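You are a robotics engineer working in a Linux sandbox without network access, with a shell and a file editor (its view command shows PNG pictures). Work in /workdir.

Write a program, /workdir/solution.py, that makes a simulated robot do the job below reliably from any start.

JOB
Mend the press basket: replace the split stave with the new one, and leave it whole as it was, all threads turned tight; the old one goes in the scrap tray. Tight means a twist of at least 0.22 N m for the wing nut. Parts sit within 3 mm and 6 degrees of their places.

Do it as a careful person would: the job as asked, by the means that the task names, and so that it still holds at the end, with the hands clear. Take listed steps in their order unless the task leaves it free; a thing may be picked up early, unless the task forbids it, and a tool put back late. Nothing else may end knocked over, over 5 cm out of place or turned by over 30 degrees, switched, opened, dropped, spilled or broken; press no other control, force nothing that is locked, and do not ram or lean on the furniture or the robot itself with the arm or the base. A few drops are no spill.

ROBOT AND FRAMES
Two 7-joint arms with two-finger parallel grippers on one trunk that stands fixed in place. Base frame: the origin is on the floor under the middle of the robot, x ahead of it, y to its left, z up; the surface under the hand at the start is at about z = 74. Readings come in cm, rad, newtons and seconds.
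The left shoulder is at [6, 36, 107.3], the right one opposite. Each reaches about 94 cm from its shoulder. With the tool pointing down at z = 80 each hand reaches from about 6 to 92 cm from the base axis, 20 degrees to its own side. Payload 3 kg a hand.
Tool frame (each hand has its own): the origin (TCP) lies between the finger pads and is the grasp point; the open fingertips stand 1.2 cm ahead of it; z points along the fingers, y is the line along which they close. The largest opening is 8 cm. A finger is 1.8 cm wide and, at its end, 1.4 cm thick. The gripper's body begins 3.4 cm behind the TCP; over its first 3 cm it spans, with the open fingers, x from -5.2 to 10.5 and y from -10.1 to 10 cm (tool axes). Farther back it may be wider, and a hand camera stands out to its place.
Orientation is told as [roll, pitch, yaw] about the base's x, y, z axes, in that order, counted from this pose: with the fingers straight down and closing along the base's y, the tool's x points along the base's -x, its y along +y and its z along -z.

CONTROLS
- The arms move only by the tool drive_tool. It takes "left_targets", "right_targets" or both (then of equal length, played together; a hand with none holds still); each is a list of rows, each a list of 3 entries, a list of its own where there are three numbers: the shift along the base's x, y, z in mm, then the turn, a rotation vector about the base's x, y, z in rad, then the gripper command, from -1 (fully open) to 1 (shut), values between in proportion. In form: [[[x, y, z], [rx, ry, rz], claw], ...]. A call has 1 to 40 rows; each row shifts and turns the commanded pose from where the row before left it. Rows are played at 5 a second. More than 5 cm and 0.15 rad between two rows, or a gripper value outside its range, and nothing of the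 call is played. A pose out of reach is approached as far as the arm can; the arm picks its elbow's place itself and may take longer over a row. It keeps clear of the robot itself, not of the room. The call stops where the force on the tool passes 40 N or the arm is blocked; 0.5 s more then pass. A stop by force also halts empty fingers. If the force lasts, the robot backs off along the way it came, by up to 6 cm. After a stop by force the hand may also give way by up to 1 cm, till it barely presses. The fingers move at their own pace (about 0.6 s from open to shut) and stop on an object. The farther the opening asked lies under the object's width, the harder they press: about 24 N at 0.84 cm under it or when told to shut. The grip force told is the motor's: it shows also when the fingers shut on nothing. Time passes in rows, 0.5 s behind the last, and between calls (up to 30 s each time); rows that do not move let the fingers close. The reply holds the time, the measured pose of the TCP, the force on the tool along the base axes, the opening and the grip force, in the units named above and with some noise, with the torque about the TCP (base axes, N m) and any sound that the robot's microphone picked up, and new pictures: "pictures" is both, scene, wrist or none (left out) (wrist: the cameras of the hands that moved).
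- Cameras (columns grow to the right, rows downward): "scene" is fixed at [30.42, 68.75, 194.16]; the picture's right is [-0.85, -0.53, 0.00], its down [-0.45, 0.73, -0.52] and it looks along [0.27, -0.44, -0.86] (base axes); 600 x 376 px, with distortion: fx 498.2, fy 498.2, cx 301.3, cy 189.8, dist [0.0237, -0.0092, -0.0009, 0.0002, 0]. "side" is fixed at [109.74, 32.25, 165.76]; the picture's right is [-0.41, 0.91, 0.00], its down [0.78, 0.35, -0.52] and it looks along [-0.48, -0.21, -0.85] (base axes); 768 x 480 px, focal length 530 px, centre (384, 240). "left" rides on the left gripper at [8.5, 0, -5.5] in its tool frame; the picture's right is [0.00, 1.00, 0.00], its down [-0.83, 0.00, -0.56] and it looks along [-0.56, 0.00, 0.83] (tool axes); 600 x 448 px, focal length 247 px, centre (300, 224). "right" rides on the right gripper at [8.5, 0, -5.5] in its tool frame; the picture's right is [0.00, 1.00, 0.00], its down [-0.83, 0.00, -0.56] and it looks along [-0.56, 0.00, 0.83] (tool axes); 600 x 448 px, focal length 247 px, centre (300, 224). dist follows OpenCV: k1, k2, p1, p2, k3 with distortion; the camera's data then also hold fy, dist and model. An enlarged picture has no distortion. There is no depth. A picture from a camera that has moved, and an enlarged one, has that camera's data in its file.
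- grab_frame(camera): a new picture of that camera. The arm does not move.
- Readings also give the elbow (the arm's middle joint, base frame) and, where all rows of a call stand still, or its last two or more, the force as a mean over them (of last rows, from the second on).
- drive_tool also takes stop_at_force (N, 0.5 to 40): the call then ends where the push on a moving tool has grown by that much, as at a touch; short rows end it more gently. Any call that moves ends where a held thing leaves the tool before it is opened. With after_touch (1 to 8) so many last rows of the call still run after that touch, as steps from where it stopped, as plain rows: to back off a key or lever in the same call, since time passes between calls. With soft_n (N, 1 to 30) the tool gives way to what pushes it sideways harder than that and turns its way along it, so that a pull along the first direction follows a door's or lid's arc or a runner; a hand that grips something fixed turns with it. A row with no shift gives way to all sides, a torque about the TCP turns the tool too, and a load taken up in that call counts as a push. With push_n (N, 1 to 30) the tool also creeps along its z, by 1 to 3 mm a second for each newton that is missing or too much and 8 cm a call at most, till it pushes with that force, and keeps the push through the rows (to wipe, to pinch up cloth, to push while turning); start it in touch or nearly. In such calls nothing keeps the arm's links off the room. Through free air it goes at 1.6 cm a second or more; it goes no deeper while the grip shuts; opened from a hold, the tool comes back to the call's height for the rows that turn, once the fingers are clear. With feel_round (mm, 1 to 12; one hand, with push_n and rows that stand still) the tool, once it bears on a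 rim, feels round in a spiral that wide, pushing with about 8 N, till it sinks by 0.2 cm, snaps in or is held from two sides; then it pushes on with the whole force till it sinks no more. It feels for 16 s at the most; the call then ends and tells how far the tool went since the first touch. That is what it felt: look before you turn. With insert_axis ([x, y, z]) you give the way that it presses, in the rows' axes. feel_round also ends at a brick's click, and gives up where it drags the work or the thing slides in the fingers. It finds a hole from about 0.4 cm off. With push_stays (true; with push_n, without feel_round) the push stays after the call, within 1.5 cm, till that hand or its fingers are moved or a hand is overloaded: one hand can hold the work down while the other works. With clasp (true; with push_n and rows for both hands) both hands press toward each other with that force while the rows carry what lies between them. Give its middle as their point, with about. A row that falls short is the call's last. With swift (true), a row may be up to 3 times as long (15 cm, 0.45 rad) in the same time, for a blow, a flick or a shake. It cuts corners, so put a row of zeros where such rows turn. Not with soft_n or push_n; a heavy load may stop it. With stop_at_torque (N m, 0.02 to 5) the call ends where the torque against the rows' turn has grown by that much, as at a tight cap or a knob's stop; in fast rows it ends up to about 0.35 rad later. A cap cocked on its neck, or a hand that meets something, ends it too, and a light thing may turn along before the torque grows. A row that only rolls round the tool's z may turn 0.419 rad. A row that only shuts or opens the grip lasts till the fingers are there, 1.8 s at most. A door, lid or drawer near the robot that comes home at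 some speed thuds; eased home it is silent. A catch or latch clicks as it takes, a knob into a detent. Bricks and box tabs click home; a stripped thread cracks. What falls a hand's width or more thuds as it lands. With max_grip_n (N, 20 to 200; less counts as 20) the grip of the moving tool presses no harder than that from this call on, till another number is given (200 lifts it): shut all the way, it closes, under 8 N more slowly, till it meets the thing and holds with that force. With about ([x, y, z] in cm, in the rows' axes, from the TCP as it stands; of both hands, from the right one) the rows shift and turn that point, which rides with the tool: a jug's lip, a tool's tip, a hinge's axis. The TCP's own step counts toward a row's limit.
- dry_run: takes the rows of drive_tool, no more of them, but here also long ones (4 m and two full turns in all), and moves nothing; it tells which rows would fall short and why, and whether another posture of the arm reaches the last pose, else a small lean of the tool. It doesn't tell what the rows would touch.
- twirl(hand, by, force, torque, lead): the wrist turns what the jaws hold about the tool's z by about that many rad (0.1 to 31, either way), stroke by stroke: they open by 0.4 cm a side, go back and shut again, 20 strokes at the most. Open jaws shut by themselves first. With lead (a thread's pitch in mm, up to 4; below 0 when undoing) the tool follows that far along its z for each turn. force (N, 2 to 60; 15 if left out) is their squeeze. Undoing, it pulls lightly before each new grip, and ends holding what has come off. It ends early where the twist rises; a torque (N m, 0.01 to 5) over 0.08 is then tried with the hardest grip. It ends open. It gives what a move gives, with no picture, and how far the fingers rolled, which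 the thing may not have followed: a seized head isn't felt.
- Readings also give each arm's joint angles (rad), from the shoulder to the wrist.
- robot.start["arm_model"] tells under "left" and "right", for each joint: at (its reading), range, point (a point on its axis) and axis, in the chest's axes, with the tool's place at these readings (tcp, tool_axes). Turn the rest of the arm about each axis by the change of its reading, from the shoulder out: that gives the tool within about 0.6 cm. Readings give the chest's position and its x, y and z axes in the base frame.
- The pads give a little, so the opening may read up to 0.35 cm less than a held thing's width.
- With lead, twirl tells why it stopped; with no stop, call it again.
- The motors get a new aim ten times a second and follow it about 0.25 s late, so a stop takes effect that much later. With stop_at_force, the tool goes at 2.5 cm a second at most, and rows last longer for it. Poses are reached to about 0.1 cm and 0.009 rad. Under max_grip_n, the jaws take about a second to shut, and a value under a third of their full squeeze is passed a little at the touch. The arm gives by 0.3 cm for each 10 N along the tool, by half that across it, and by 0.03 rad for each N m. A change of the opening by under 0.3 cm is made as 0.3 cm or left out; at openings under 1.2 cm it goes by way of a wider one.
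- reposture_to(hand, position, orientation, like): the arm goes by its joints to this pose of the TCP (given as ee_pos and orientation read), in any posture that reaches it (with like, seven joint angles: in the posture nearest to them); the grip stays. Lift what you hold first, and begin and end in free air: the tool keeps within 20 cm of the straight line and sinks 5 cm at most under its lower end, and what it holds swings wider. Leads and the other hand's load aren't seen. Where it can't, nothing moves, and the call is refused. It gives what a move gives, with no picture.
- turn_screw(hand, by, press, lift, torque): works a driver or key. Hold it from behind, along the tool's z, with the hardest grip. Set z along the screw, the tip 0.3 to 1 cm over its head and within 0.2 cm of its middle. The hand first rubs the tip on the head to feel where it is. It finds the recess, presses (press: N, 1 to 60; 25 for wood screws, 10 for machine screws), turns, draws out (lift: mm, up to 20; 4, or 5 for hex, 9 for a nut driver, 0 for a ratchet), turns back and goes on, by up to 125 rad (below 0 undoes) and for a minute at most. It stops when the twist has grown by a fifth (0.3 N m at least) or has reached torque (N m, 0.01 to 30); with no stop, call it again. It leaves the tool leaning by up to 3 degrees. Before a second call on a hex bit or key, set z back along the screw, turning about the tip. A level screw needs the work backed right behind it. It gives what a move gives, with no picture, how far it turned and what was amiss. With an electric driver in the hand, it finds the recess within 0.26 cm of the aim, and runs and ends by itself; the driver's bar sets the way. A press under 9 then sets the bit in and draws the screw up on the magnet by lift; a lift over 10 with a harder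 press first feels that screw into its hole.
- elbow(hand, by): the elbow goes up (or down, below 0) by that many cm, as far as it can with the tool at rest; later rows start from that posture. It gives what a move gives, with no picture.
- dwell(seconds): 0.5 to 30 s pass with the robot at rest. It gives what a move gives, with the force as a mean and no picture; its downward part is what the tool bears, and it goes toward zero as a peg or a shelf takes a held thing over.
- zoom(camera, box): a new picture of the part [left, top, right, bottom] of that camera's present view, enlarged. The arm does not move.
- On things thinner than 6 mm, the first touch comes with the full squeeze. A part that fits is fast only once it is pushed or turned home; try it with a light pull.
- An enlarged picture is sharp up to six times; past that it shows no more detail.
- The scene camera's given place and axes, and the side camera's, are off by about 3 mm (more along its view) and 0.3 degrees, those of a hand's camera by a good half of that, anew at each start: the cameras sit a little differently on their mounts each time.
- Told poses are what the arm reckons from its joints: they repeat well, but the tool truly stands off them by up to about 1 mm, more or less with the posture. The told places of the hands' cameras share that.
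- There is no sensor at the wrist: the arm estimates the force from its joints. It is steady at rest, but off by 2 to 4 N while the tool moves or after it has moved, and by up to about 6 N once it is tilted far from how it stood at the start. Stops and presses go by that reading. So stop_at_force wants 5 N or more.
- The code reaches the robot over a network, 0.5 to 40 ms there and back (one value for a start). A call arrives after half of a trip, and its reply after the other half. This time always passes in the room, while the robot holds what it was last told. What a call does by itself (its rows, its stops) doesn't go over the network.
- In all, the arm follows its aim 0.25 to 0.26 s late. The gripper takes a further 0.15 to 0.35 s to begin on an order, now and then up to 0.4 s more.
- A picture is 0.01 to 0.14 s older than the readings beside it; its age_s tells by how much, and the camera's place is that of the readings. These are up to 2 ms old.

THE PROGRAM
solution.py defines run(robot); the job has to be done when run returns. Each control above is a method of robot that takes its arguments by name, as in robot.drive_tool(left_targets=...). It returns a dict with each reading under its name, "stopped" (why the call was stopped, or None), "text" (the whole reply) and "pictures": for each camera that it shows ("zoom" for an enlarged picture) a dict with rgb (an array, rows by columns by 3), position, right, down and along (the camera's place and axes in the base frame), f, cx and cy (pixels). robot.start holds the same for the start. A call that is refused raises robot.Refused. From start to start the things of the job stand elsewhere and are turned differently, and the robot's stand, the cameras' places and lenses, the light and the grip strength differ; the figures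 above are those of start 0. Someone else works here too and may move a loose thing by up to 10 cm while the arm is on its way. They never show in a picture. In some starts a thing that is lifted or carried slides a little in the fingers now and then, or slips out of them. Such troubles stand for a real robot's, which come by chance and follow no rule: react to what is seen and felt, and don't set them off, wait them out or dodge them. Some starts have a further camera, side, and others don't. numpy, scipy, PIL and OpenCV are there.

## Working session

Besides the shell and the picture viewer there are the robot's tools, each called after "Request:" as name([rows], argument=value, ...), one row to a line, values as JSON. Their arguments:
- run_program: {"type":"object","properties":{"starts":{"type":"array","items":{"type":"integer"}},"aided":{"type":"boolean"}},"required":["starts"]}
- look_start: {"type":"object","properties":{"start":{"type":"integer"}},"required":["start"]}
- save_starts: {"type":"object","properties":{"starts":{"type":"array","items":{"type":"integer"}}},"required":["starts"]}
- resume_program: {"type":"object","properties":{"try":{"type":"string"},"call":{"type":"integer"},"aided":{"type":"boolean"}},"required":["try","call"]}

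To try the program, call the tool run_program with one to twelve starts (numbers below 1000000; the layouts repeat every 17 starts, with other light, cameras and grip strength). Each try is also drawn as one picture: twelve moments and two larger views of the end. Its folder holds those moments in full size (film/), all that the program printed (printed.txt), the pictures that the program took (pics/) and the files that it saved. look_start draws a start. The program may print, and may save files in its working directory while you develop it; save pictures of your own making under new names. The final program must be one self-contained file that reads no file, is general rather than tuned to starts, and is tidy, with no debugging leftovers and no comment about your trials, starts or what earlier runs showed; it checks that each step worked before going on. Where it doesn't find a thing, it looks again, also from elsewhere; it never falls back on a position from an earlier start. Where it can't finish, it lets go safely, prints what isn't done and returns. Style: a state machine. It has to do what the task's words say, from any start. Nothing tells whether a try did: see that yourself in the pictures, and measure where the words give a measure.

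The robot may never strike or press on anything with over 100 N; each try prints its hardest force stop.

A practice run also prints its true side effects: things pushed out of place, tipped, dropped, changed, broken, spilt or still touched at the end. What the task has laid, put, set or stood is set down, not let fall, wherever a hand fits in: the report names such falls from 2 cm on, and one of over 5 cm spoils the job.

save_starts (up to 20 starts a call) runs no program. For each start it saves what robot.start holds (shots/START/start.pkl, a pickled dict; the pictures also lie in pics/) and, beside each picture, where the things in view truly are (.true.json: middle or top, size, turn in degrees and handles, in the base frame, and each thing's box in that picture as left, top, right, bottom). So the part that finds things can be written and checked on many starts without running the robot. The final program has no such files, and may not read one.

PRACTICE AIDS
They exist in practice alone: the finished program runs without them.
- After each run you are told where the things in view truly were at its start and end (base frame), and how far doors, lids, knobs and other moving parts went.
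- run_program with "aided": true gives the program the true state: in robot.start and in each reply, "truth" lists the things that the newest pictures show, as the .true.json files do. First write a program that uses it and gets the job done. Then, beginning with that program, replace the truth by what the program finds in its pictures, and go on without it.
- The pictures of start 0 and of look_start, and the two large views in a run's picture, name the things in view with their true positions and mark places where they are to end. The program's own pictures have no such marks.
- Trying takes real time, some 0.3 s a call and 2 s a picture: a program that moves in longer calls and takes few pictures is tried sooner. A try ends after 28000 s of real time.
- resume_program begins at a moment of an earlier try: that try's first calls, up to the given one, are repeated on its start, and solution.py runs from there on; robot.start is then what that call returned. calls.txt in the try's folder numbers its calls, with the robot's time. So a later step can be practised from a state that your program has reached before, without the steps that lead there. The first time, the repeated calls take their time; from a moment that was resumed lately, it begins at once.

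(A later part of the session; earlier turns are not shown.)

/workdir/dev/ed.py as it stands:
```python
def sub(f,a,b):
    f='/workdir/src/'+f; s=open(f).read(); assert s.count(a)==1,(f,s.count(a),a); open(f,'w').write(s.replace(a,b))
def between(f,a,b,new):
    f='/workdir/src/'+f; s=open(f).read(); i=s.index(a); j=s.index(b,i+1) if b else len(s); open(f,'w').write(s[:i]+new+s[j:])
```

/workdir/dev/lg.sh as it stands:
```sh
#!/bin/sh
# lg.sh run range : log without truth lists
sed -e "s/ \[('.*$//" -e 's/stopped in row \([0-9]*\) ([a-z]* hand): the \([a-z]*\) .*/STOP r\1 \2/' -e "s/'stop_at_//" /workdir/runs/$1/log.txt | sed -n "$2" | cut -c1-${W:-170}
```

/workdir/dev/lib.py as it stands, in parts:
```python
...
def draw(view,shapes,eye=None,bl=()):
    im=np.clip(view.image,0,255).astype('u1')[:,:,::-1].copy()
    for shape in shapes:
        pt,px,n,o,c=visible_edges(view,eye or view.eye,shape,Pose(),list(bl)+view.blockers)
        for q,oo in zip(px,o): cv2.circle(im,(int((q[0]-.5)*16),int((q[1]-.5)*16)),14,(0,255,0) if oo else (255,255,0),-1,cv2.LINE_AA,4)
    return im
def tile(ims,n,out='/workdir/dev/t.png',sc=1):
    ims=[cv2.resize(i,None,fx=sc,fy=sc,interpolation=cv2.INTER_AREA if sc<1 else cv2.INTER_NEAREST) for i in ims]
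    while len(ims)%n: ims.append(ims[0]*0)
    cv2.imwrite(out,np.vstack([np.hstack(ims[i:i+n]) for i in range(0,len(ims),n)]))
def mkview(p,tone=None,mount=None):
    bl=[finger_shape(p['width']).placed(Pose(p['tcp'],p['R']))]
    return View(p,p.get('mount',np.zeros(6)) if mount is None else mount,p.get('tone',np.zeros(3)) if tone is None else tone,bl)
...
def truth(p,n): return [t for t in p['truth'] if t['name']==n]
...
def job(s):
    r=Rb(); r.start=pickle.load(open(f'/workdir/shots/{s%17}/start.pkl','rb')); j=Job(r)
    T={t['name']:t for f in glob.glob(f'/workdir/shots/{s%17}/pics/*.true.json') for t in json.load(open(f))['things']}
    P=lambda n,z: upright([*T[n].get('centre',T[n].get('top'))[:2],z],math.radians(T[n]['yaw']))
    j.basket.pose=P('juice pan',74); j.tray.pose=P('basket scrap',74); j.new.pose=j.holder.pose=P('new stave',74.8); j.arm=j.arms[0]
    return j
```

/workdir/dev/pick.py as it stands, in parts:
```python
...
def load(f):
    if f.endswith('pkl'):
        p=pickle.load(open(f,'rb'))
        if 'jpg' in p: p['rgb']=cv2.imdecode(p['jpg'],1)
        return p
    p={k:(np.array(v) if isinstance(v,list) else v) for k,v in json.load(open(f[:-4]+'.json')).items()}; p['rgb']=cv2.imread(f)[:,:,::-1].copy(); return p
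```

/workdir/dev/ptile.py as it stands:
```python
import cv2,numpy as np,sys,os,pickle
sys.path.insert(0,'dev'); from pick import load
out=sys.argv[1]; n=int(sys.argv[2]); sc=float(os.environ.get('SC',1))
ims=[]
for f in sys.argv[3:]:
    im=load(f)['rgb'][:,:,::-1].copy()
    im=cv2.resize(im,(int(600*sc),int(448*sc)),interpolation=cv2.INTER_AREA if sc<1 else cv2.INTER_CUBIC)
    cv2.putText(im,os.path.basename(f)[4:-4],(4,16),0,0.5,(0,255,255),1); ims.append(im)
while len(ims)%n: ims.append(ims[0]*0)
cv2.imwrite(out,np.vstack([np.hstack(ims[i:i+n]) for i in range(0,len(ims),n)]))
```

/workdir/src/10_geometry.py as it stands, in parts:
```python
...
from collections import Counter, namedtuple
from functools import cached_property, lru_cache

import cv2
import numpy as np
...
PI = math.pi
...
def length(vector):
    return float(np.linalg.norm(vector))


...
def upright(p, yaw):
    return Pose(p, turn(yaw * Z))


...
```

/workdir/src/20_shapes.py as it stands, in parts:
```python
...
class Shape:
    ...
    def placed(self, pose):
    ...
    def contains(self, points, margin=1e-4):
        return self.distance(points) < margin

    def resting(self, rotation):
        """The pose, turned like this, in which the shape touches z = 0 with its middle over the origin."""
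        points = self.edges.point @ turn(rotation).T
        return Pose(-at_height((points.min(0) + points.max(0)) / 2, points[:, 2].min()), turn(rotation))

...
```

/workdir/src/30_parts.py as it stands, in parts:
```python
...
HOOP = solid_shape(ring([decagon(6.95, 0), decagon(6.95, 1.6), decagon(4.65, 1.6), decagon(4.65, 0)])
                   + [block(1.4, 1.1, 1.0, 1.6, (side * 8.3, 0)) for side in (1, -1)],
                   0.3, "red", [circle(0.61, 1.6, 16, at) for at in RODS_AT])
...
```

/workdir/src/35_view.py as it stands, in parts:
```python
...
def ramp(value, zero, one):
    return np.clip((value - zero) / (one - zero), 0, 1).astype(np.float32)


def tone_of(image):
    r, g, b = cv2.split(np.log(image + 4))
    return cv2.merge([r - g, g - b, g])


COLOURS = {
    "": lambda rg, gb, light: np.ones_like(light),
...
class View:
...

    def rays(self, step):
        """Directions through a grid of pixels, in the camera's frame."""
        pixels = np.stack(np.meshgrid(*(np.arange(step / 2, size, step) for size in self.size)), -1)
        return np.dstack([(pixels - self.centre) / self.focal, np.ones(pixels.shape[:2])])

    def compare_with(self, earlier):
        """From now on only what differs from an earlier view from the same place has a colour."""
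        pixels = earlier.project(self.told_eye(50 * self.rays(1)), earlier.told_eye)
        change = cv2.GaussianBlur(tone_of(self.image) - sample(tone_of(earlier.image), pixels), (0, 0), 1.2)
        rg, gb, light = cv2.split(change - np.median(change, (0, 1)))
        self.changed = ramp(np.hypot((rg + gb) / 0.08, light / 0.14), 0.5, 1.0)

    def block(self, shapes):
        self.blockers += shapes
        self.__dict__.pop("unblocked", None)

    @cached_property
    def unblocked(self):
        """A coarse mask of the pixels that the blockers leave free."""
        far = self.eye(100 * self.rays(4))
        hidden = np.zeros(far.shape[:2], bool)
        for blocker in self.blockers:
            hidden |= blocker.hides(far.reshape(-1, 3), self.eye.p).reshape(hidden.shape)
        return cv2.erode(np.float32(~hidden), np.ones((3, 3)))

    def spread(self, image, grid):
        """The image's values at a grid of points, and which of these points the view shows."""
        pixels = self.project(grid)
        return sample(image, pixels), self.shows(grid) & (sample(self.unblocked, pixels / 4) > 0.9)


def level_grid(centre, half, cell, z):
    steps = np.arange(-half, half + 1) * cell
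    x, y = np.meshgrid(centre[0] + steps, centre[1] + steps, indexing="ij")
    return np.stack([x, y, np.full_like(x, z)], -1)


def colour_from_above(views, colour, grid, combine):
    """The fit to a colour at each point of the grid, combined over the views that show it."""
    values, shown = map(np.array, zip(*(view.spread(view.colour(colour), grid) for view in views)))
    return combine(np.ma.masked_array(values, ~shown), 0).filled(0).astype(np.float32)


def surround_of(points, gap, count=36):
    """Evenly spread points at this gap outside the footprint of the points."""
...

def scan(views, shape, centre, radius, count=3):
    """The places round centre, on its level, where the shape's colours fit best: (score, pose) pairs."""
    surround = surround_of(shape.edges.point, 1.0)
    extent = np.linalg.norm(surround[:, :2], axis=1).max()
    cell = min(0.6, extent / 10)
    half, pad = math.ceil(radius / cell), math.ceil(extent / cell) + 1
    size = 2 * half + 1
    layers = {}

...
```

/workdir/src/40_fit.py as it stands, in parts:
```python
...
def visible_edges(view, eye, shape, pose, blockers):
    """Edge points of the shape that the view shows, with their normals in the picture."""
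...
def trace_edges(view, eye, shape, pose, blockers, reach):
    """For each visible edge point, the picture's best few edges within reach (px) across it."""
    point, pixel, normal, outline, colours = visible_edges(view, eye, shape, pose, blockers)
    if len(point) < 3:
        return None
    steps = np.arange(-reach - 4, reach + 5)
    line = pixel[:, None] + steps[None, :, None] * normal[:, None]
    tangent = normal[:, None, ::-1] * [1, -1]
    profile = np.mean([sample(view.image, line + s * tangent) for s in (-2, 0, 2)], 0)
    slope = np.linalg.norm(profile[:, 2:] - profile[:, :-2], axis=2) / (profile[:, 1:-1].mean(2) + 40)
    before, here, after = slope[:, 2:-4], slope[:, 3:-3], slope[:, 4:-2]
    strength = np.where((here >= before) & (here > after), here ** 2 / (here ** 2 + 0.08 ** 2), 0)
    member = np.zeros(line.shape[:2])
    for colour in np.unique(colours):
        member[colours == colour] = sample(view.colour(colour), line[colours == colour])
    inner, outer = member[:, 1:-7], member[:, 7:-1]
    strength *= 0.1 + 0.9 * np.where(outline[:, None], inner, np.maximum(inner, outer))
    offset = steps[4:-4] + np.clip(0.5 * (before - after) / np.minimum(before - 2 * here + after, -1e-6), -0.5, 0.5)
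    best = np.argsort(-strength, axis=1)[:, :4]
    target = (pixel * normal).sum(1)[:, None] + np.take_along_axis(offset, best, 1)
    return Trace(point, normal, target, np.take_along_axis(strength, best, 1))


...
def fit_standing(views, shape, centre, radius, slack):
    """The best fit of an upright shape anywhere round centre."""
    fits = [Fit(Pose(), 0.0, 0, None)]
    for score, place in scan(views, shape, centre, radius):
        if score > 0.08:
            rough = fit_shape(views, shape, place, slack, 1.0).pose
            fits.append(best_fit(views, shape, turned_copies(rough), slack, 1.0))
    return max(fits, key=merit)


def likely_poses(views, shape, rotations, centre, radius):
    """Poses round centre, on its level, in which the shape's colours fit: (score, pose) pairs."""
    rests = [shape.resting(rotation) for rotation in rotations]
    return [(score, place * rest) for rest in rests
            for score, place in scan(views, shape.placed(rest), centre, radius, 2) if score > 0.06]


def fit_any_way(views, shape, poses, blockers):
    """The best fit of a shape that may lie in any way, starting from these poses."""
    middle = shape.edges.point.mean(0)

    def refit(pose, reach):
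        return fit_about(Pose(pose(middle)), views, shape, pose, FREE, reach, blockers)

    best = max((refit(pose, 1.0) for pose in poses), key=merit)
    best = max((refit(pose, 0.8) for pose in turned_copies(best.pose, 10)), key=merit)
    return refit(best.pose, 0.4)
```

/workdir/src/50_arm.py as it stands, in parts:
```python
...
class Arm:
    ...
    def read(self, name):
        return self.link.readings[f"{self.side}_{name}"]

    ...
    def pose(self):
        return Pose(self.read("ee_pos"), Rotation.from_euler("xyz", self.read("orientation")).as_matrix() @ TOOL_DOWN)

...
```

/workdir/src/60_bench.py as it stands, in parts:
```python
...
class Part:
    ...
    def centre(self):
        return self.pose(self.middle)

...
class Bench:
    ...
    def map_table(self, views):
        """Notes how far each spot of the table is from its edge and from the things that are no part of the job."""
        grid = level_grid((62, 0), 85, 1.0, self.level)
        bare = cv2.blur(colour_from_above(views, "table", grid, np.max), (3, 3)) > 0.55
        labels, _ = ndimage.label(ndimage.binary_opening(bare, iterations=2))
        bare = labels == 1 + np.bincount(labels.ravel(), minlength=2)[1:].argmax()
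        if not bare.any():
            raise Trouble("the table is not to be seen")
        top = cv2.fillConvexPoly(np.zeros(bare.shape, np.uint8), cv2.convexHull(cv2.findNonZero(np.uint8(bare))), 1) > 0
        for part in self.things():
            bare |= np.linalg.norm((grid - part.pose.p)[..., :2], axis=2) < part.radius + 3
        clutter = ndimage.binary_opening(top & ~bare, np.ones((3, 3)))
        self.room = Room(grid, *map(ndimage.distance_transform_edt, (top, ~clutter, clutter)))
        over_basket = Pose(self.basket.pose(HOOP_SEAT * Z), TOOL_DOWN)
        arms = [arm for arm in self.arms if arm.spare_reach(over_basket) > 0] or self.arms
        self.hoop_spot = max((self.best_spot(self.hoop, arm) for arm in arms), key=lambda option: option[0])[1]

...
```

```bash
cd /workdir && n=$(grep -n "left the tool" runs/012_start13/log.txt | cut -d: -f1); W=330 dev/lg.sh 012_start13 "$((n-8)),$((n+42))p" | grep -v "^#[0-9]* [lr] t.*q7 [-0-9.]*   $"; python dev/ptile.py dev/t.png 3 $(ls runs/012_start13/pic_2[2-4]*.pkl | tail -9); ls runs/012_start13/pic_2[2-4]*.pkl | tail -9
```

```text
      -> check_hold True ([0.06, -0.06, 8.92], [-0.004, -0.003, 0.004]) 0.0s
#215 r t 435.8 [79.76, -16.02, 94.89] [0.002, 0.209, -0.346] F [-0.5, 1.3, 0.9] T 0.0 w 1.21 q7 0.606   ['right hand out of reach, approached as far as the arm can: row 6 (row 6: the arm is stretched; short by 0.2 cm and 0.122 rad)']
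!! scrap_stave the right arm fell short of its pose
== recover
== park
      -> free_spot [76.0, -44.0, 73.91] yaw 0.0 tilt 0.0  0.0s
      -> choose_place [76.0, -44.0, 73.91] yaw -45.0 tilt 0.0  0.0s
#217 r t 438.7 [76.46, -41.85, 91.64] [-0.004, 0.021, -0.742] F [-1.5, 1.9, -0.1] T 0.04 w 0.0 q7 0.651  STOP r9 held
!! park the split stave slipped out of the fingers
!! recover the split stave slipped out of the fingers
== recover
== scrap_stave
== pick_up split stave
== search_loose split stave
#220 look survey_views f 247
#222 look survey_views f 247
      likely_poses leads [[0.47; [51.45, -35.37, 73.91] yaw 110.0 tilt 0.0]; [0.45; [58.56, -29.74, 73.91] yaw 137.5 tilt 0.0]; [0.59; [61.4, -31.66, 74.01] yaw -85.0 tilt 15.0]; [0.55; [68.39, -30.61, 74.01] yaw -66.6 tilt 15.0]; [0.55; [51.88, -36.11, 74.21] yaw 119.2 tilt 15.0]; [0.54; [61.45, -31.51, 74.21] yaw -48.3 tilt 15
== inspect split stave
#225 look inspect f 442
#227 look turned_views f 441
#229 look turned_views f 441
      likely_poses leads [[0.6; [65.26, -33.98, 73.91] yaw 9.2 tilt 0.0]; [0.48; [65.26, -32.51, 73.91] yaw 100.8 tilt 0.0]; [0.49; [65.72, -27.3, 74.01] yaw -121.6 tilt 15.0]; [0.44; [66.08, -27.87, 74.01] yaw -39.1 tilt 15.0]; [0.61; [65.71, -33.76, 74.21] yaw 100.8 tilt 15.0]; [0.51; [65.55, -27.79, 74.21] yaw 128.3 tilt 15.0
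      fit_any_way inspect [67.16, -33.16, 74.61] yaw -119.0 tilt 29.2 sup 0.34 n 287  0.9s
== inspect split stave
#231 look inspect f 247
#233 look turned_views f 247
#235 look turned_views f 247
      likely_poses leads [[0.48; [70.64, -33.23, 73.91] yaw 0.0 tilt 0.0]; [0.41; [67.69, -32.25, 73.91] yaw 128.3 tilt 0.0]; [0.42; [71.74, -32.45, 74.01] yaw -103.3 tilt 15.0]; [0.42; [66.62, -31.34, 74.01] yaw 82.5 tilt 15.0]; [0.46; [70.79, -33.18, 74.21] yaw -176.7 tilt 15.0]; [0.43; [68.21, -36.05, 74.21] yaw -2.5 tilt 15.
      fit_any_way inspect [72.38, -33.76, 74.22] yaw -79.2 tilt 26.5 sup 0.41 n 306  0.8s
== inspect split stave
#237 look inspect f 444
#239 look turned_views f 443
#241 look turned_views f 443
      likely_poses leads [[0.57; [65.24, -34.07, 73.91] yaw 9.2 tilt 0.0]; [0.53; [66.71, -33.33, 73.91] yaw 55.0 tilt 0.0]; [0.48; [67.97, -31.72, 74.01] yaw -57.5 tilt 15.0]; [0.45; [66.55, -33.7, 74.01] yaw 0.0 tilt 15.0]; [0.52; [65.19, -33.98, 74.21] yaw 0.0 tilt 15.0]; [0.47; [68.4, -33.98, 74.21] yaw 0.0 tilt 15.0]] 0.5s
      fit_any_way inspect [68.6, -31.12, 72.6] yaw -84.5 tilt 21.3 sup 0.33 n 327  0.8s
== inspect split stave
runs/012_start13/pic_231_inspect.pkl
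runs/012_start13/pic_233_turned_views.pkl
runs/012_start13/pic_235_turned_views.pkl
runs/012_start13/pic_237_inspect.pkl
runs/012_start13/pic_239_turned_views.pkl
runs/012_start13/pic_241_turned_views.pkl
runs/012_start13/pic_243_inspect.pkl
runs/012_start13/pic_245_turned_views.pkl
runs/012_start13/pic_247_turned_views.pkl
```

View /workdir/dev/t.png

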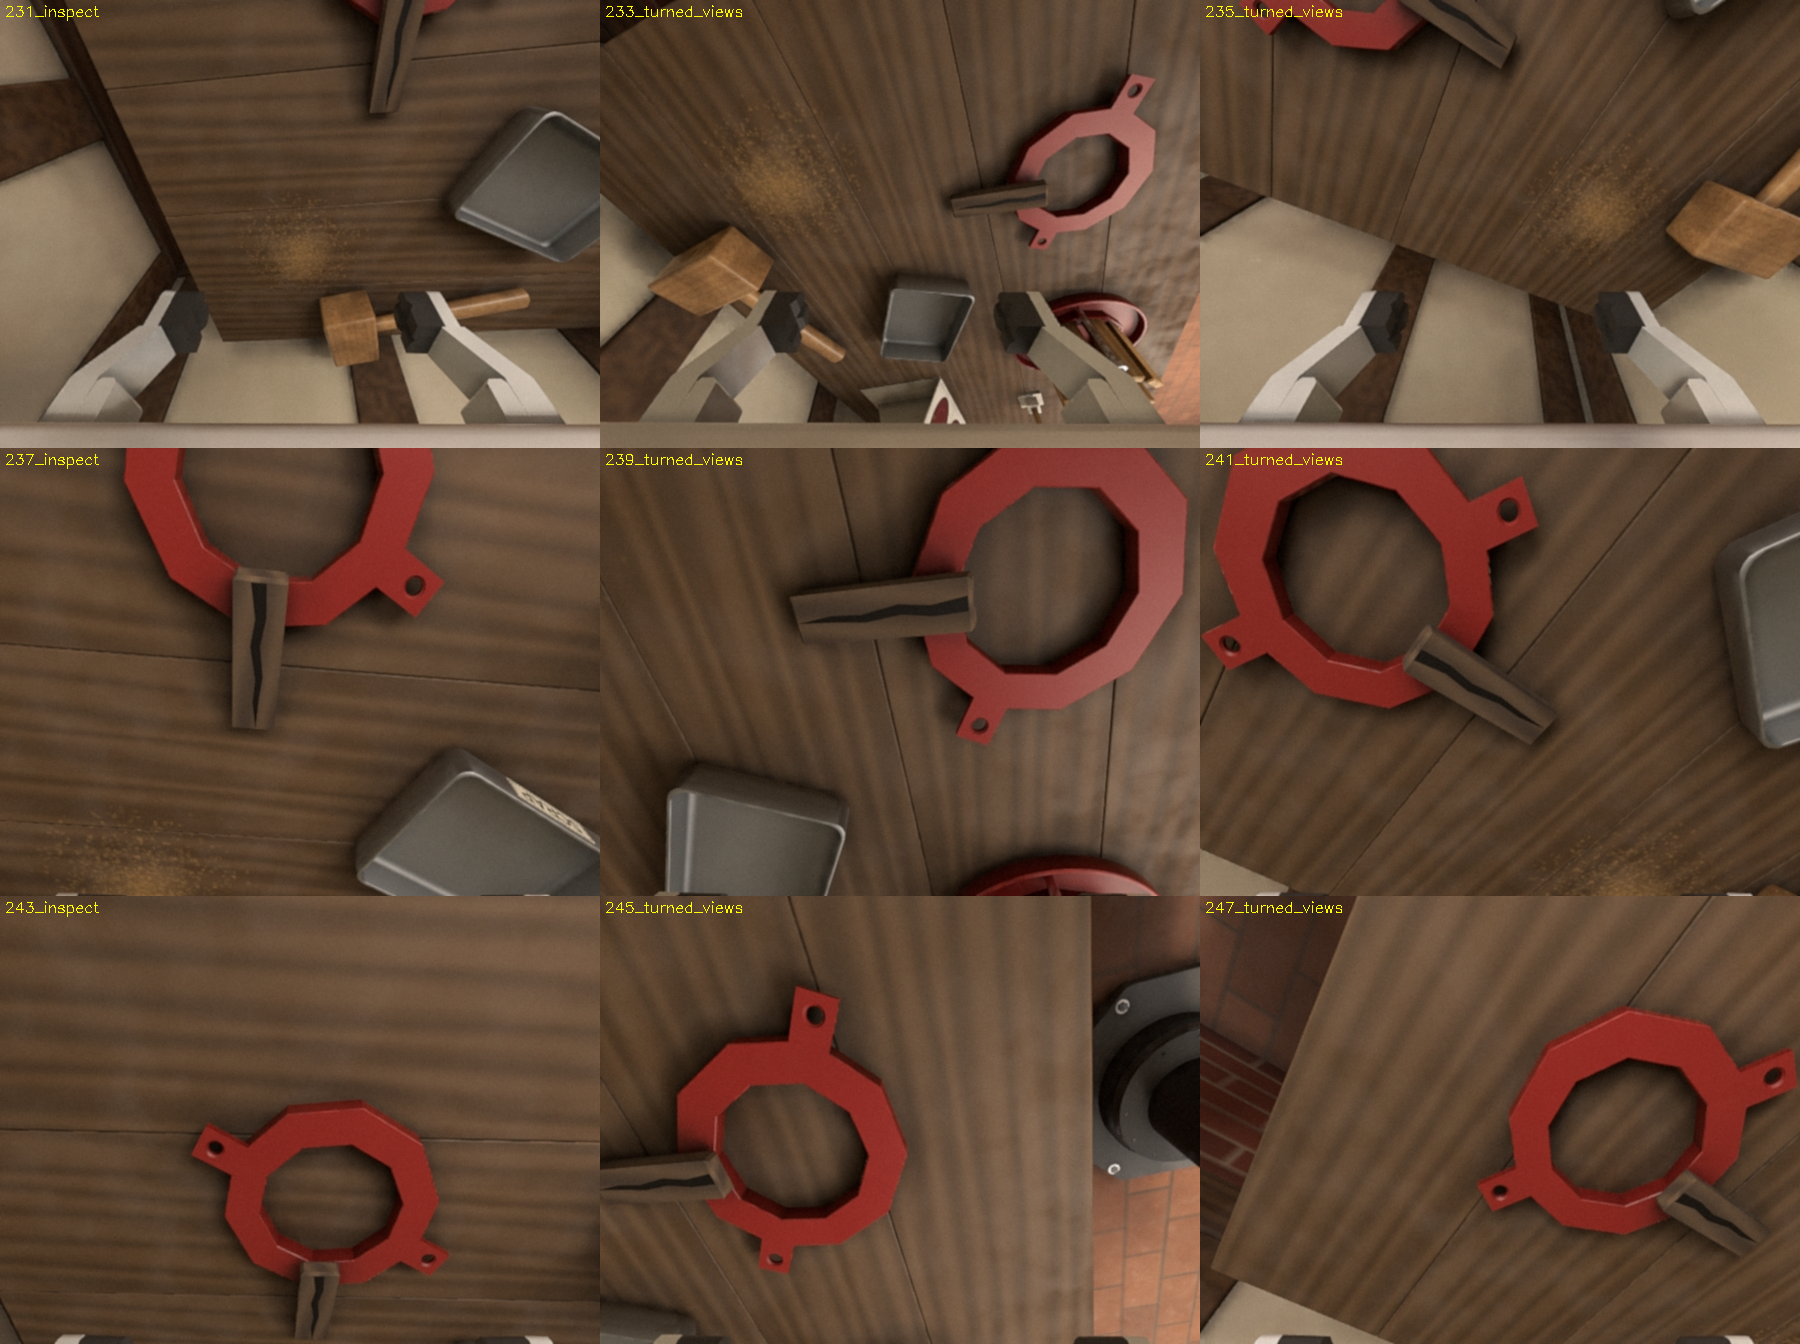

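```bash
cd /workdir && cp -r src old/src_v2 && python - <<'E'
exec(open('/workdir/dev/ed.py').read())
between('35_view.py','def scan(views, shape, centre',None,'''def sweep(shape, centre, radius, layer, rate, count):
    """Slides and turns the shape over the level round centre; gives the best (score, pose) pairs.

    layer(grid, kind) tells what the pictures show of one kind at a grid of points. rate(pose, mean_under)
    scores all shifts of a pose at once, from the means of such layers under sets of points.
    """
    extent = np.linalg.norm(shape.edges.point[:, :2], axis=1).max() + 1
    cell = min(0.6, extent / 10)
    half, pad = math.ceil(radius / cell), math.ceil(extent / cell) + 1
    size = 2 * half + 1

    @lru_cache(None)
    def level(k, kind):
        return layer(level_grid(centre, half + pad, cell, centre[2] + k * cell), kind)

    def mean_under(points, kinds):
        total = np.zeros((size, size), np.float32)
        for (i, j, k), kind in zip(np.rint((points - centre) / cell).astype(int).tolist(), kinds):
            total += level(k, kind)[pad + i:pad + i + size, pad + j:pad + j + size]
        return total / max(len(points), 1)

    two_fold = shape.contains(shape.filling.point * [-1, -1, 1]).all()
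    yaws = np.arange(0, PI if two_fold else 2 * PI, 1.6 * cell / extent)
    best, best_yaw = np.full((size, size), -1, np.float32), np.zeros((size, size))
    for yaw in yaws:
        score = rate(upright(centre, yaw), mean_under)
        best_yaw[score > best] = yaw
        best = np.maximum(best, score)
    grid, found = level_grid(centre, half, cell, centre[2]), []
    for _ in range(count):
        peak = np.unravel_index(best.argmax(), best.shape)
        found.append((float(best[peak]), upright(grid[peak], best_yaw[peak])))
        best[np.linalg.norm(grid - grid[peak], axis=2) < 0.6 * extent] = -1
    return found


def scan_colours(views, shape, centre, radius, count):
    """The places where the shape's colours fit best, with bare table round it."""
    surround = surround_of(shape.edges.point, 1.0)
    groups = {colour: np.random.default_rng(0).permutation(shape.filling.point[shape.filling.colour == colour])[:80]
              for colour in np.unique(shape.filling.colour) if colour}
    lowest = min(groups, key=lambda colour: groups[colour][:, 2].min())

    def rate(pose, mean_under):
        fits = {colour: mean_under(pose(points), repeat((colour, np.mean))) for colour, points in groups.items()}
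        alike, bare = (mean_under(pose(surround), repeat(kind)) for kind in ((lowest, np.min), ("table", np.max)))
        return np.maximum(fits[lowest] - alike, 0) * (0.5 + 0.5 * np.mean(list(fits.values()), 0)) * (0.25 + 0.75 * bare)

    return sweep(shape, centre, radius, lambda grid, kind: colour_from_above(views, grid, *kind), rate, count)


''')
sub('35_view.py','def colour_from_above(views, colour, grid, combine):','def colour_from_above(views, grid, colour, combine):')
sub('60_bench.py','colour_from_above(views, "table", grid, np.max)','colour_from_above(views, grid, "table", np.max)')
sub('10_geometry.py','from functools import cached_property, lru_cache\n','from functools import cached_property, lru_cache\nfrom itertools import repeat\n')
sub('35_view.py','''    def rays(self, step):''','''    @cached_property
    def edges(self):
        """How strong an edge each pixel lies on, for each direction across it."""
        dx, dy = (cv2.Sobel(self.image, -1, *order, scale=0.25) for order in ((1, 0), (0, 1)))
        angles = np.arange(DIRECTIONS) * PI / DIRECTIONS
        slopes = np.array([np.linalg.norm(math.cos(a) * dx + math.sin(a) * dy, axis=2) for a in angles])
        slopes /= self.image.mean(2) + 40
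        return np.float32(edge_strength(slopes) * ramp(slopes / (slopes.max(0) + 1e-9), 0.8, 0.95))

    def rays(self, step):''')
sub('35_view.py','''def tone_of(image):''','''def edge_strength(slope):
    return slope ** 2 / (slope ** 2 + 0.08 ** 2)


def tone_of(image):''')
sub('35_view.py','''COLOURS = {''','''DIRECTIONS = 8
COLOURS = {''')
sub('40_fit.py','here ** 2 / (here ** 2 + 0.08 ** 2)','edge_strength(here)')
sub('40_fit.py','in scan(views, shape, centre, radius):','in scan_colours(views, shape, centre, radius, 3):')
between('40_fit.py','def likely_poses(','def fit_any_way(','''def scan_edges(views, shape, centre, radius, count):
    """The places where the pictures have most edges along the shape's."""
    def layer(grid, kind):
        view, direction = kind
        size = 1 + round(length(grid[1, 0] - grid[0, 0]) * view.focal / length(centre - view.eye.p))
        values, shown = view.spread(cv2.dilate(view.edges[direction] * view.changed, np.ones((size, size))), grid)
        return values * shown

    def rate(pose, mean_under):
        points, kinds = [], []
        for view in views:
            point, _, normal, _, _ = visible_edges(view, view.eye, shape, pose, ())
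            directions = np.rint(np.arctan2(normal[:, 1], normal[:, 0]) * DIRECTIONS / PI).astype(int) % DIRECTIONS
            points += list(point)
            kinds += zip(repeat(view), directions.tolist())
        every = 1 + len(points) // 200
        return mean_under(pose(np.reshape(points, (-1, 3)))[::every], kinds[::every])

    return sweep(shape, centre, radius, layer, rate, count)


def likely_poses(scan, views, shape, rotations, centre, radius):
    """The scan's best (score, pose) pairs for the shape, as it rests on centre's level in these ways."""
    rests = [shape.resting(rotation) for rotation in rotations]
    return [(score, place * rest) for rest in rests
            for score, place in scan(views, shape.placed(rest), centre, radius, 2) if score > 0.06]


''')
E
cat > /tmp/d.py <<'E'
exec(open('/workdir/dev/lib.py').read())
R='/workdir/runs/012_start13/'; P=lambda n: load(glob.glob(R+'pic_%03d*'%n)[0])
j=job(13); hoop=HOOP.placed(upright((59,-32.9,74),math.radians(-120))); old=j.old
print(truth(P(237),'split stave')); ims=[]
first=[mkview(P(n)) for n in (2,4)]
for ns,c,r in (((220,222),(76,-42,74),28),((225,227,229),(62,-33,74),5),((231,233,235),(76,-42,74),12),((237,239,241),(66,-33,74),5)):
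    vs=[mkview(P(n)) for n in ns]; c=np.array(c,float)
    if len(ns)==2:
        for v,e in zip(vs,first): v.compare_with(e)
    t0=time.time(); L=sorted(likely_poses(scan_edges,vs,old.shape,old.falls,c,r),key=lambda l:-l[0]); t1=time.time()
    print(ns,'%.1fs'%(t1-t0),[(round(s,2),p(old.middle).round(1).tolist(),round(math.degrees(p.tilt))) for s,p in L[:6]])
    for bl in ([hoop],[]):
        f=fit_any_way(vs,old.shape,[p for s,p in L[:8]],bl); print('   ',f.pose(old.middle).round(2),round(math.degrees(f.pose.tilt)),round(f.support,2),f.count)
    ims+=[draw(v,[old.shape.placed(f.pose)]) for v in vs[-1:]]
tile(ims,2)
E
python /tmp/d.py
```

```text
[{'name': 'split stave', 'centre': [67.9, -33.6, 75.8], 'size': [2.7, 1.2, 10.0], 'yaw': -92.0, 'tilt': 76, 'foot_top_z': [74.0, 77.6]}]
(220, 222) 4.2s [(0.8, [100.1, -28.0, 77.8], 45), (0.8, [75.0, -14.9, 77.8], 45), (0.78, [100.4, -28.3, 78.5], 30), (0.77, [67.6, -33.6, 75.8], 75), (0.75, [76.0, -13.6, 77.6], 60), (0.75, [81.9, -24.3, 78.3], 45)]
    [ 68.08 -33.65  75.34] 75 0.81 231
    [ 68.08 -33.64  75.34] 75 0.81 231
(225, 227, 229) 2.4s [(0.86, [67.4, -33.6, 75.8], 75), (0.79, [67.4, -33.6, 76.5], 75), (0.79, [67.3, -34.2, 77.6], 60), (0.76, [66.5, -33.6, 76.9], 60), (0.75, [67.4, -33.6, 75.4], 90), (0.71, [67.4, -34.2, 74.6], 90)]
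    [ 67.89 -33.66  75.68] 77 0.83 315
    [ 67.89 -33.66  75.68] 77 0.83 316
(231, 233, 235) 3.5s [(0.7, [68.2, -35.4, 76.5], 75), (0.68, [84.4, -42.0, 76.5], 75), (0.68, [68.9, -35.5, 77.6], 60), (0.68, [85.0, -42.0, 75.4], 90), (0.68, [83.0, -42.0, 78.3], 45), (0.68, [86.8, -42.6, 75.8], 75)]
    [ 82.84 -42.55  78.17] 39 0.48 274
    [ 82.84 -42.55  78.17] 39 0.48 274
(237, 239, 241) 2.6s [(0.87, [67.8, -33.6, 75.8], 75), (0.84, [67.8, -34.2, 75.4], 90), (0.84, [67.8, -33.6, 74.6], 90), (0.8, [67.8, -34.2, 76.5], 75), (0.78, [67.8, -34.2, 77.6], 60), (0.72, [67.7, -34.1, 76.9], 60)]
    [ 67.89 -33.65  75.71] 77 0.82 319
    [ 67.89 -33.65  75.71] 103 0.82 319
```

```bash
cd /workdir && wc -l src/* && cat src/10_geometry.py src/20_shapes.py src/30_parts.py
```

```text
  103 src/10_geometry.py
  122 src/20_shapes.py
  110 src/30_parts.py
  178 src/35_view.py
  177 src/40_fit.py
  254 src/50_arm.py
  304 src/60_bench.py
  148 src/65_handling.py
   48 src/70_scrap.py
  401 src/80_job.py
 1845 total
import math
from collections import Counter, namedtuple
from functools import cached_property, lru_cache
from itertools import repeat

import cv2
import numpy as np
from scipy import ndimage
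from scipy.spatial import ConvexHull
from scipy.spatial.transform import Rotation

# --------------------------------------------------------------------------------------
# Poses (cm, rad)
# --------------------------------------------------------------------------------------
PI = math.pi
X, Y, Z = np.eye(3)
TOOL_DOWN = np.diag([-1.0, 1.0, -1.0])


def turn(vector):
    return Rotation.from_rotvec(np.asarray(vector, float)).as_matrix()


def turn_vector(matrix):
    return Rotation.from_matrix(matrix).as_rotvec()


def wrap(angle, period=2 * PI):
    return (angle + period / 2) % period - period / 2


def flat(angle):
    return np.array([math.cos(angle), math.sin(angle), 0.0])


def bearing(vector):
    return math.atan2(vector[1], vector[0])


def length(vector):
    return float(np.linalg.norm(vector))


def unit(vector):
    return vector / max(length(vector), 1e-9)


def pointing(yaw, pitch=0.0):
    """Tool axes with the fingers down; a positive pitch swings the camera to look down."""
    return turn(yaw * Z) @ turn(pitch * Y) @ TOOL_DOWN


class Pose:
    def __init__(self, p=(0, 0, 0), R=None):
        self.p = np.array(p, float)
        self.R = np.eye(3) if R is None else np.array(R, float)

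    def __mul__(self, other):
        return Pose(self(other.p), self.R @ other.R)

    def __call__(self, points):
        return np.asarray(points, float) @ self.R.T + self.p

    def inverse(self):
        return Pose(-self.R.T @ self.p, self.R.T)

    def shifted(self, shift):
        return Pose(self.p + shift, self.R)

    def nudged(self, step):
        """Shifted along and turned about its own axes."""
        return self * Pose(step[:3], turn(step[3:]))

    @property
    def yaw(self):
        return bearing(self.R[:, 0])

    @property
    def tilt(self):
        return math.acos(float(np.clip(self.R[2, 2], -1, 1)))


def upright(p, yaw):
    return Pose(p, turn(yaw * Z))


def at_height(point, z):
    return np.array([point[0], point[1], z], float)


def slant(tool):
    """How far the fingers point away from straight down."""
    return PI - tool.tilt


def rising(tool):
    """The steepest way up that slides a thing out from between the jaws."""
    return unit(Z - tool.R[2, 1] * tool.R[:, 1])


HALF_TURN = upright((0, 0, 0), PI)


# --------------------------------------------------------------------------------------
# Shapes: unions of convex solids, with points sampled along their edges and inside them
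# --------------------------------------------------------------------------------------
Edges = namedtuple("Edges", "point along face_a face_b sharp colour")
Filling = namedtuple("Filling", "point colour")


class Shape:
    def __init__(self, planes, edges=None, filling=None):
        self.planes, self.edges, self.filling = planes, edges, filling

    def __add__(self, other):
        return Shape(self.planes + other.planes,
                     Edges(*map(np.concatenate, zip(self.edges, other.edges))),
                     Filling(*map(np.concatenate, zip(self.filling, other.filling))))

    def placed(self, pose):
        planes = []
        for plane in self.planes:
            normal = plane[:, :3] @ pose.R.T
            planes.append(np.column_stack([normal, plane[:, 3] - normal @ pose.p]))
        point, along, face_a, face_b, sharp, colour = self.edges
        edges = Edges(pose(point), along @ pose.R.T, face_a @ pose.R.T, face_b @ pose.R.T, sharp, colour)
        return Shape(planes, edges, Filling(pose(self.filling.point), self.filling.colour))

    def distance(self, points):
        """How far the points are outside the shape at the least; below zero inside it."""
        return np.min([(points @ p[:, :3].T + p[:, 3]).max(-1) for p in self.planes], 0)

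    def contains(self, points, margin=1e-4):
        return self.distance(points) < margin

    def resting(self, rotation):
        """The pose, turned like this, in which the shape touches z = 0 with its middle over the origin."""
        points = self.edges.point @ turn(rotation).T
        return Pose(-at_height((points.min(0) + points.max(0)) / 2, points[:, 2].min()), turn(rotation))

    def hides(self, points, eye):
        """Which points lie behind a solid, seen from the eye."""
        rays = eye - points
        reach = np.linalg.norm(rays, axis=1)
        rays = rays / reach[:, None]
        hidden = np.zeros(len(points), bool)
        for planes in self.planes:
            depth = planes[:, :3] @ points.T + planes[:, 3:] + 0.004
            rate = planes[:, :3] @ rays.T
            at = -depth / np.where(abs(rate) < 1e-9, 1e-9, rate)
            enter = np.where(rate < -1e-9, at, 0).max(0)
            leave = np.where(rate >= -1e-9, at, np.inf).min(0)
            hidden |= np.minimum(leave, reach) > np.maximum(enter, 0.02)
        return hidden


def along_edge(start, end, face_a, face_b, sharp, colour, spacing):
    span = end - start
    count = max(1, round(length(span) / spacing))
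    return [(start + span * (i + 0.5) / count, span / length(span), face_a, face_b, sharp, colour)
            for i in range(count)]


def solid_shape(solids, spacing, colour="", marks=()):
    """solids: the corners of each convex solid; marks: closed outlines that lie on a top face."""
    hulls = [ConvexHull(solid) for solid in solids]
    shape = Shape([np.unique(hull.equations.round(6), axis=0) for hull in hulls])
    rows = []
    for hull in hulls:
        for i, (corners, others) in enumerate(zip(hull.simplices, hull.neighbors)):
            for k, j in enumerate(others):
                a, b = hull.equations[i, :3], hull.equations[j, :3]
                if j > i and a @ b < 0.9999:
                    rows += along_edge(*hull.points[np.delete(corners, k)], a, b, a @ b < 0.9, colour, spacing)
    edges = Edges(*map(np.array, zip(*rows)))

    # Edges that are buried, or are nearly flat seams between two solids, do not show.
    angles = (np.arange(48) + 0.37)[:, None, None] * PI / 24
    around = np.cos(angles) * edges.face_a + np.sin(angles) * np.cross(edges.along, edges.face_a)
    filled = shape.contains(edges.point + 0.01 * around).sum(0)
    exposed = np.where(edges.sharp, (filled < 46) & (abs(filled - 24) > 2), filled <= 24)
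    rows = [row for row, shown in zip(rows, exposed) if shown]
    for outline in marks:
        for start, end in zip(outline, np.roll(outline, -1, 0)):
            rows += along_edge(start, end, Z, Z, True, colour, spacing)
    shape.edges = Edges(*map(np.array, zip(*rows)))

    # The filling lies under the edges, as deep as the part's thickness allows.
    point, inward = edges.point[exposed], -(edges.face_a + edges.face_b)[exposed]
    inward /= np.linalg.norm(inward, axis=1)[:, None]
    inside = point + inward * np.where(shape.contains(point + 0.8 * inward, -0.3), 0.8, 0.25)[:, None]
    inside = inside[shape.contains(inside)]
    shape.filling = Filling(inside, np.full(len(inside), colour))
    return shape


def circle(radius, z, sides=32, centre=(0, 0)):
    angles = np.arange(sides) * 2 * PI / sides
    return np.stack([centre[0] + radius * np.cos(angles), centre[1] + radius * np.sin(angles),
                     np.full(sides, float(z))], 1)


def decagon(apothem, z):
    return circle(apothem / math.cos(PI / 10), z, 10)


def rectangle(half_x, half_y, z, centre=(0, 0)):
    return np.array([[centre[0] + a * half_x, centre[1] + b * half_y, z]
                     for a, b in ((-1, -1), (1, -1), (1, 1), (-1, 1))], float)


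def block(half_x, half_y, low, high, centre=(0, 0)):
    return np.vstack([rectangle(half_x, half_y, z, centre) for z in (low, high)])


def cylinder(radius, low, high, sides=32, centre=(0, 0)):
    return np.vstack([circle(radius, z, sides, centre) for z in (low, high)])


def ring(outlines):
    """The convex segments of a ring, from the outlines through its section's corners."""
    stack = np.array(outlines)
    return [np.vstack([stack[:, i - 1], stack[:, i]]) for i in range(stack.shape[1])]


# --------------------------------------------------------------------------------------
# The parts. Each has its origin under its middle; the basket's x runs through the two rods.
# --------------------------------------------------------------------------------------
ROD_OFFSET, ROD_TOP = 8.6, 12.8
STAVE_LENGTH, STAVE_WIDTH, STAVE_THICKNESS = 10.0, 2.7, 1.2
STAVE_CIRCLE, STAVE_SEAT, HOLDER_SEAT = 5.8, 1.0, 0.8
HOOP_SEAT, HOOP_HEIGHT, HOOP_WALL = 9.8, 1.6, 2.3
NUT_SEAT, NUT_PERCH, NUT_SPAN, NUT_HUB, THREAD_PITCH = 11.4, 12.15, 4.2, 1.8, 0.125
PAN_RADIUS = 10.6
TRAY_HALF, TRAY_FLOOR, TRAY_RIM = np.array([9.0, 6.0]), 0.4, 3.2

RODS_AT = [(side * ROD_OFFSET, 0) for side in (1, -1)]
SLOTS = [upright(STAVE_CIRCLE * flat(a) + STAVE_SEAT * Z, a + PI / 2) for a in (np.arange(10) + 0.5) * PI / 5]
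WING = [(0.7, 0.2), (1.2, 0.3), (2.1, 1.2), (2.1, 2.1), (1.8, 2.4), (1.2, 2.3), (0.7, 1.2)]
STAVE_CORNERS = np.vstack([block(1.35, 0.6, 0.2, 9.8), block(1.15, 0.4, 0, 10)])

NUT = solid_shape([cylinder(NUT_HUB / 2, 0, 1.2)]
                  + [np.array([[side * x, y, z] for x, z in WING for y in (-0.225, 0.225)]) for side in (1, -1)],
                  0.12, "brass", [circle(0.425, 1.2, 16)])
HOOP = solid_shape(ring([decagon(6.95, 0), decagon(6.95, 1.6), decagon(4.65, 1.6), decagon(4.65, 0)])
                   + [block(1.4, 1.1, 1.0, 1.6, (side * 8.3, 0)) for side in (1, -1)],
                   0.3, "red", [circle(0.61, 1.6, 16, at) for at in RODS_AT])
ROD_TIP = solid_shape([np.vstack([cylinder(0.4, NUT_SEAT, 12.65, 24), circle(0.3, ROD_TOP, 24)])], 0.06, "grey")
PAN = (solid_shape(ring([circle(10.6, 0, 36), circle(10.6, 2.2, 36), circle(10.3, 2.2, 36), circle(10.3, 0, 36)])
                   + ring([decagon(6.8, 0), decagon(6.8, 2.4), decagon(4.7, 2.4), decagon(4.7, 0)])
                   + [cylinder(10.35, 0, 1.0, 36)], 0.5, "red")
       + solid_shape([cylinder(0.4, 1.0, 10.3, 12, at) for at in RODS_AT], 1.0)
       + solid_shape([cylinder(0.82, 10.2, 10.8, 6, at) for at in RODS_AT]
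                     + [np.vstack([cylinder(0.4, 10.7, 12.65, 12, at), circle(0.3, ROD_TOP, 12, at)]) for at in RODS_AT],
                     0.2, "grey"))
STAVE = solid_shape([STAVE_CORNERS], 0.4, "wood")
OLD_STAVE = solid_shape([STAVE_CORNERS], 0.4, "weathered")
HOLDER = solid_shape([block(3.2, 2.55, -HOLDER_SEAT, 0), block(2.45, 1.35, -0.1, 1.6)], 0.3, "white")
TRAY = solid_shape([np.vstack([cylinder(1.1, 0, TRAY_RIM, 16, corner[:2])
                               for corner in rectangle(*(TRAY_HALF - 1.1), 0)])], 0.4, "grey")
TRAY_WALLS = solid_shape(ring([rectangle(*(TRAY_HALF - inset), z) for inset in (0, 0.5) for z in (0, TRAY_RIM)])
                         + [block(*TRAY_HALF, 0, TRAY_FLOOR)], 0.6)
HOOP_ON_BASKET = upright(HOOP_SEAT * Z, 0)


def on_rod(rod, height, yaw=0.0):
    return upright((*RODS_AT[rod], height), yaw)


def finger_shape(width):
    """What the hand hides from its own camera, in the tool's frame."""
    near, solids = width / 2, [block(3.0, 10, -5, -3.4, (-2.1, 0))]
    for side in (1, -1):
        solids.append(block(1.0, 0.8, -1.5, 1.4, (0, side * (near + 0.78))))
        solids.append(np.vstack([rectangle(1.0, 0.9, -1.0, (0, side * (near + 0.95))),
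                                 rectangle(1.0, 1.1 + 0.04 * width, -3.6, (0, side * (1.7 + 0.52 * width)))]))
    return solid_shape(solids, 5.0)


@lru_cache(None)
def hand_shape(width):
    """The room that the hand takes up: body, fittings, camera, flange and fingers."""
    solids = [np.vstack([rectangle(2.2, 10.4, -3.3), rectangle(3.2, 10.4, -11)]), block(1.4, 1.9, -8.5, -4.2, (-4, 0)),
              np.array([[x, y, z] for x, z in ((2, -8), (9.2, -4.2), (11.3, -6.8), (9, -9), (2, -11)) for y in (-2, 2)]),
              cylinder(4.8, -24, -10.5, 8), block(2.2, 5, -16, -11, (0, 5))]
    for side in (1, -1):
        tip = (0, side * (width / 2 + 0.7))
        solids += [block(0.9, 0.7, -0.7, 1.2, tip),
                   np.vstack([rectangle(0.9, 0.7, -0.7, tip), rectangle(1.1, 0.9, -3.4, (0, side * (width / 2 + 1.7)))])]
    return solid_shape(solids, 0.8)


# --------------------------------------------------------------------------------------
# Ways to hold the parts, to set them down, and ways in which they may lie after a fall
# --------------------------------------------------------------------------------------
Grip = namedtuple("Grip", "tool width usual")  # the tool's pose in the part's frame
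NUT_GRIP, HOOP_GRIP, STAVE_GRIP = 1.7, 1.45, 8.9  # the TCP's height over each part's foot
BY_HUB, BY_WINGS = 0.0, PI / 2  # the tool's yaw against the nut's
STEP = PI / 12


def grips_at(point, yaw, width, pitches=None):
    """Grips that shut on the point across yaw: the usual ones from above, or the pitched ones."""
    return [Grip(Pose(point, pointing(yaw + half, pitch * STEP)), width, pitches is None)
            for half in (0, PI) for pitch in pitches or [0]]


def opening_for(width):
    return min(width + 2.2, 5.7)


NUT_GRIPS = (grips_at(NUT_GRIP * Z, BY_WINGS, NUT_SPAN) + grips_at(NUT_GRIP * Z, BY_HUB, NUT_HUB, range(-3, 4))
             + [grip for skew in (0, -0.25, 0.25) for grip in grips_at(NUT_GRIP * Z, BY_WINGS + skew, NUT_SPAN, range(24))])
HOOP_GRIPS = [grip for yaw in np.array([0, 5, 1, 4, 6, 9]) * PI / 5
              for grip in grips_at(STAVE_CIRCLE * flat(yaw + PI / 2) + HOOP_GRIP * Z, yaw, HOOP_WALL)]
STAVE_GRIPS = (grips_at(STAVE_GRIP * Z, 0, STAVE_THICKNESS)
               + [grip for yaw, width in ((0, STAVE_THICKNESS), (PI / 2, STAVE_WIDTH))
                  for height, pitches in ((STAVE_GRIP, range(-6, 7)), (STAVE_LENGTH - STAVE_GRIP, range(6, 19)),
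                                          (STAVE_LENGTH / 2, (*range(3, 10), *range(15, 22))))
                  for grip in grips_at(height * Z, yaw, width, pitches)])

# A rest is (cost, turn from upright). A nut let go with a small lean settles on its foot.
ON_ITS_SIDE = [side * PI / 2 * axis for side in (1, -1) for axis in (X, Y)]
NUT_RESTS = [(0, 0 * X)] + [(cost, side * steps * STEP * X) for side in (1, -1)
                            for cost, steps in ((0.4, 1), (2, 2), (5, 6), (8, 8))]
HOOP_RESTS = [(0, 0 * X)]
NEW_RESTS = [(0, 0 * X), (1, PI * X)] + [(5, rotation) for rotation in ON_ITS_SIDE]
OLD_RESTS = [(5, 0 * X)] + [(0, rotation) for rotation in ON_ITS_SIDE]

NUT_FALLS = [k * STEP * X for k in (0, 6, 8)]
HOOP_FALLS = [0 * X] + [lean * axis for lean in (0.3, 0.6) for axis in (X, Y)]
STAVE_FALLS = [0 * X] + [k * STEP * axis for k in range(1, 7) for axis in (X, Y)]
END_OVER_END = Pose(STAVE_LENGTH * Z, turn(PI * X))
```

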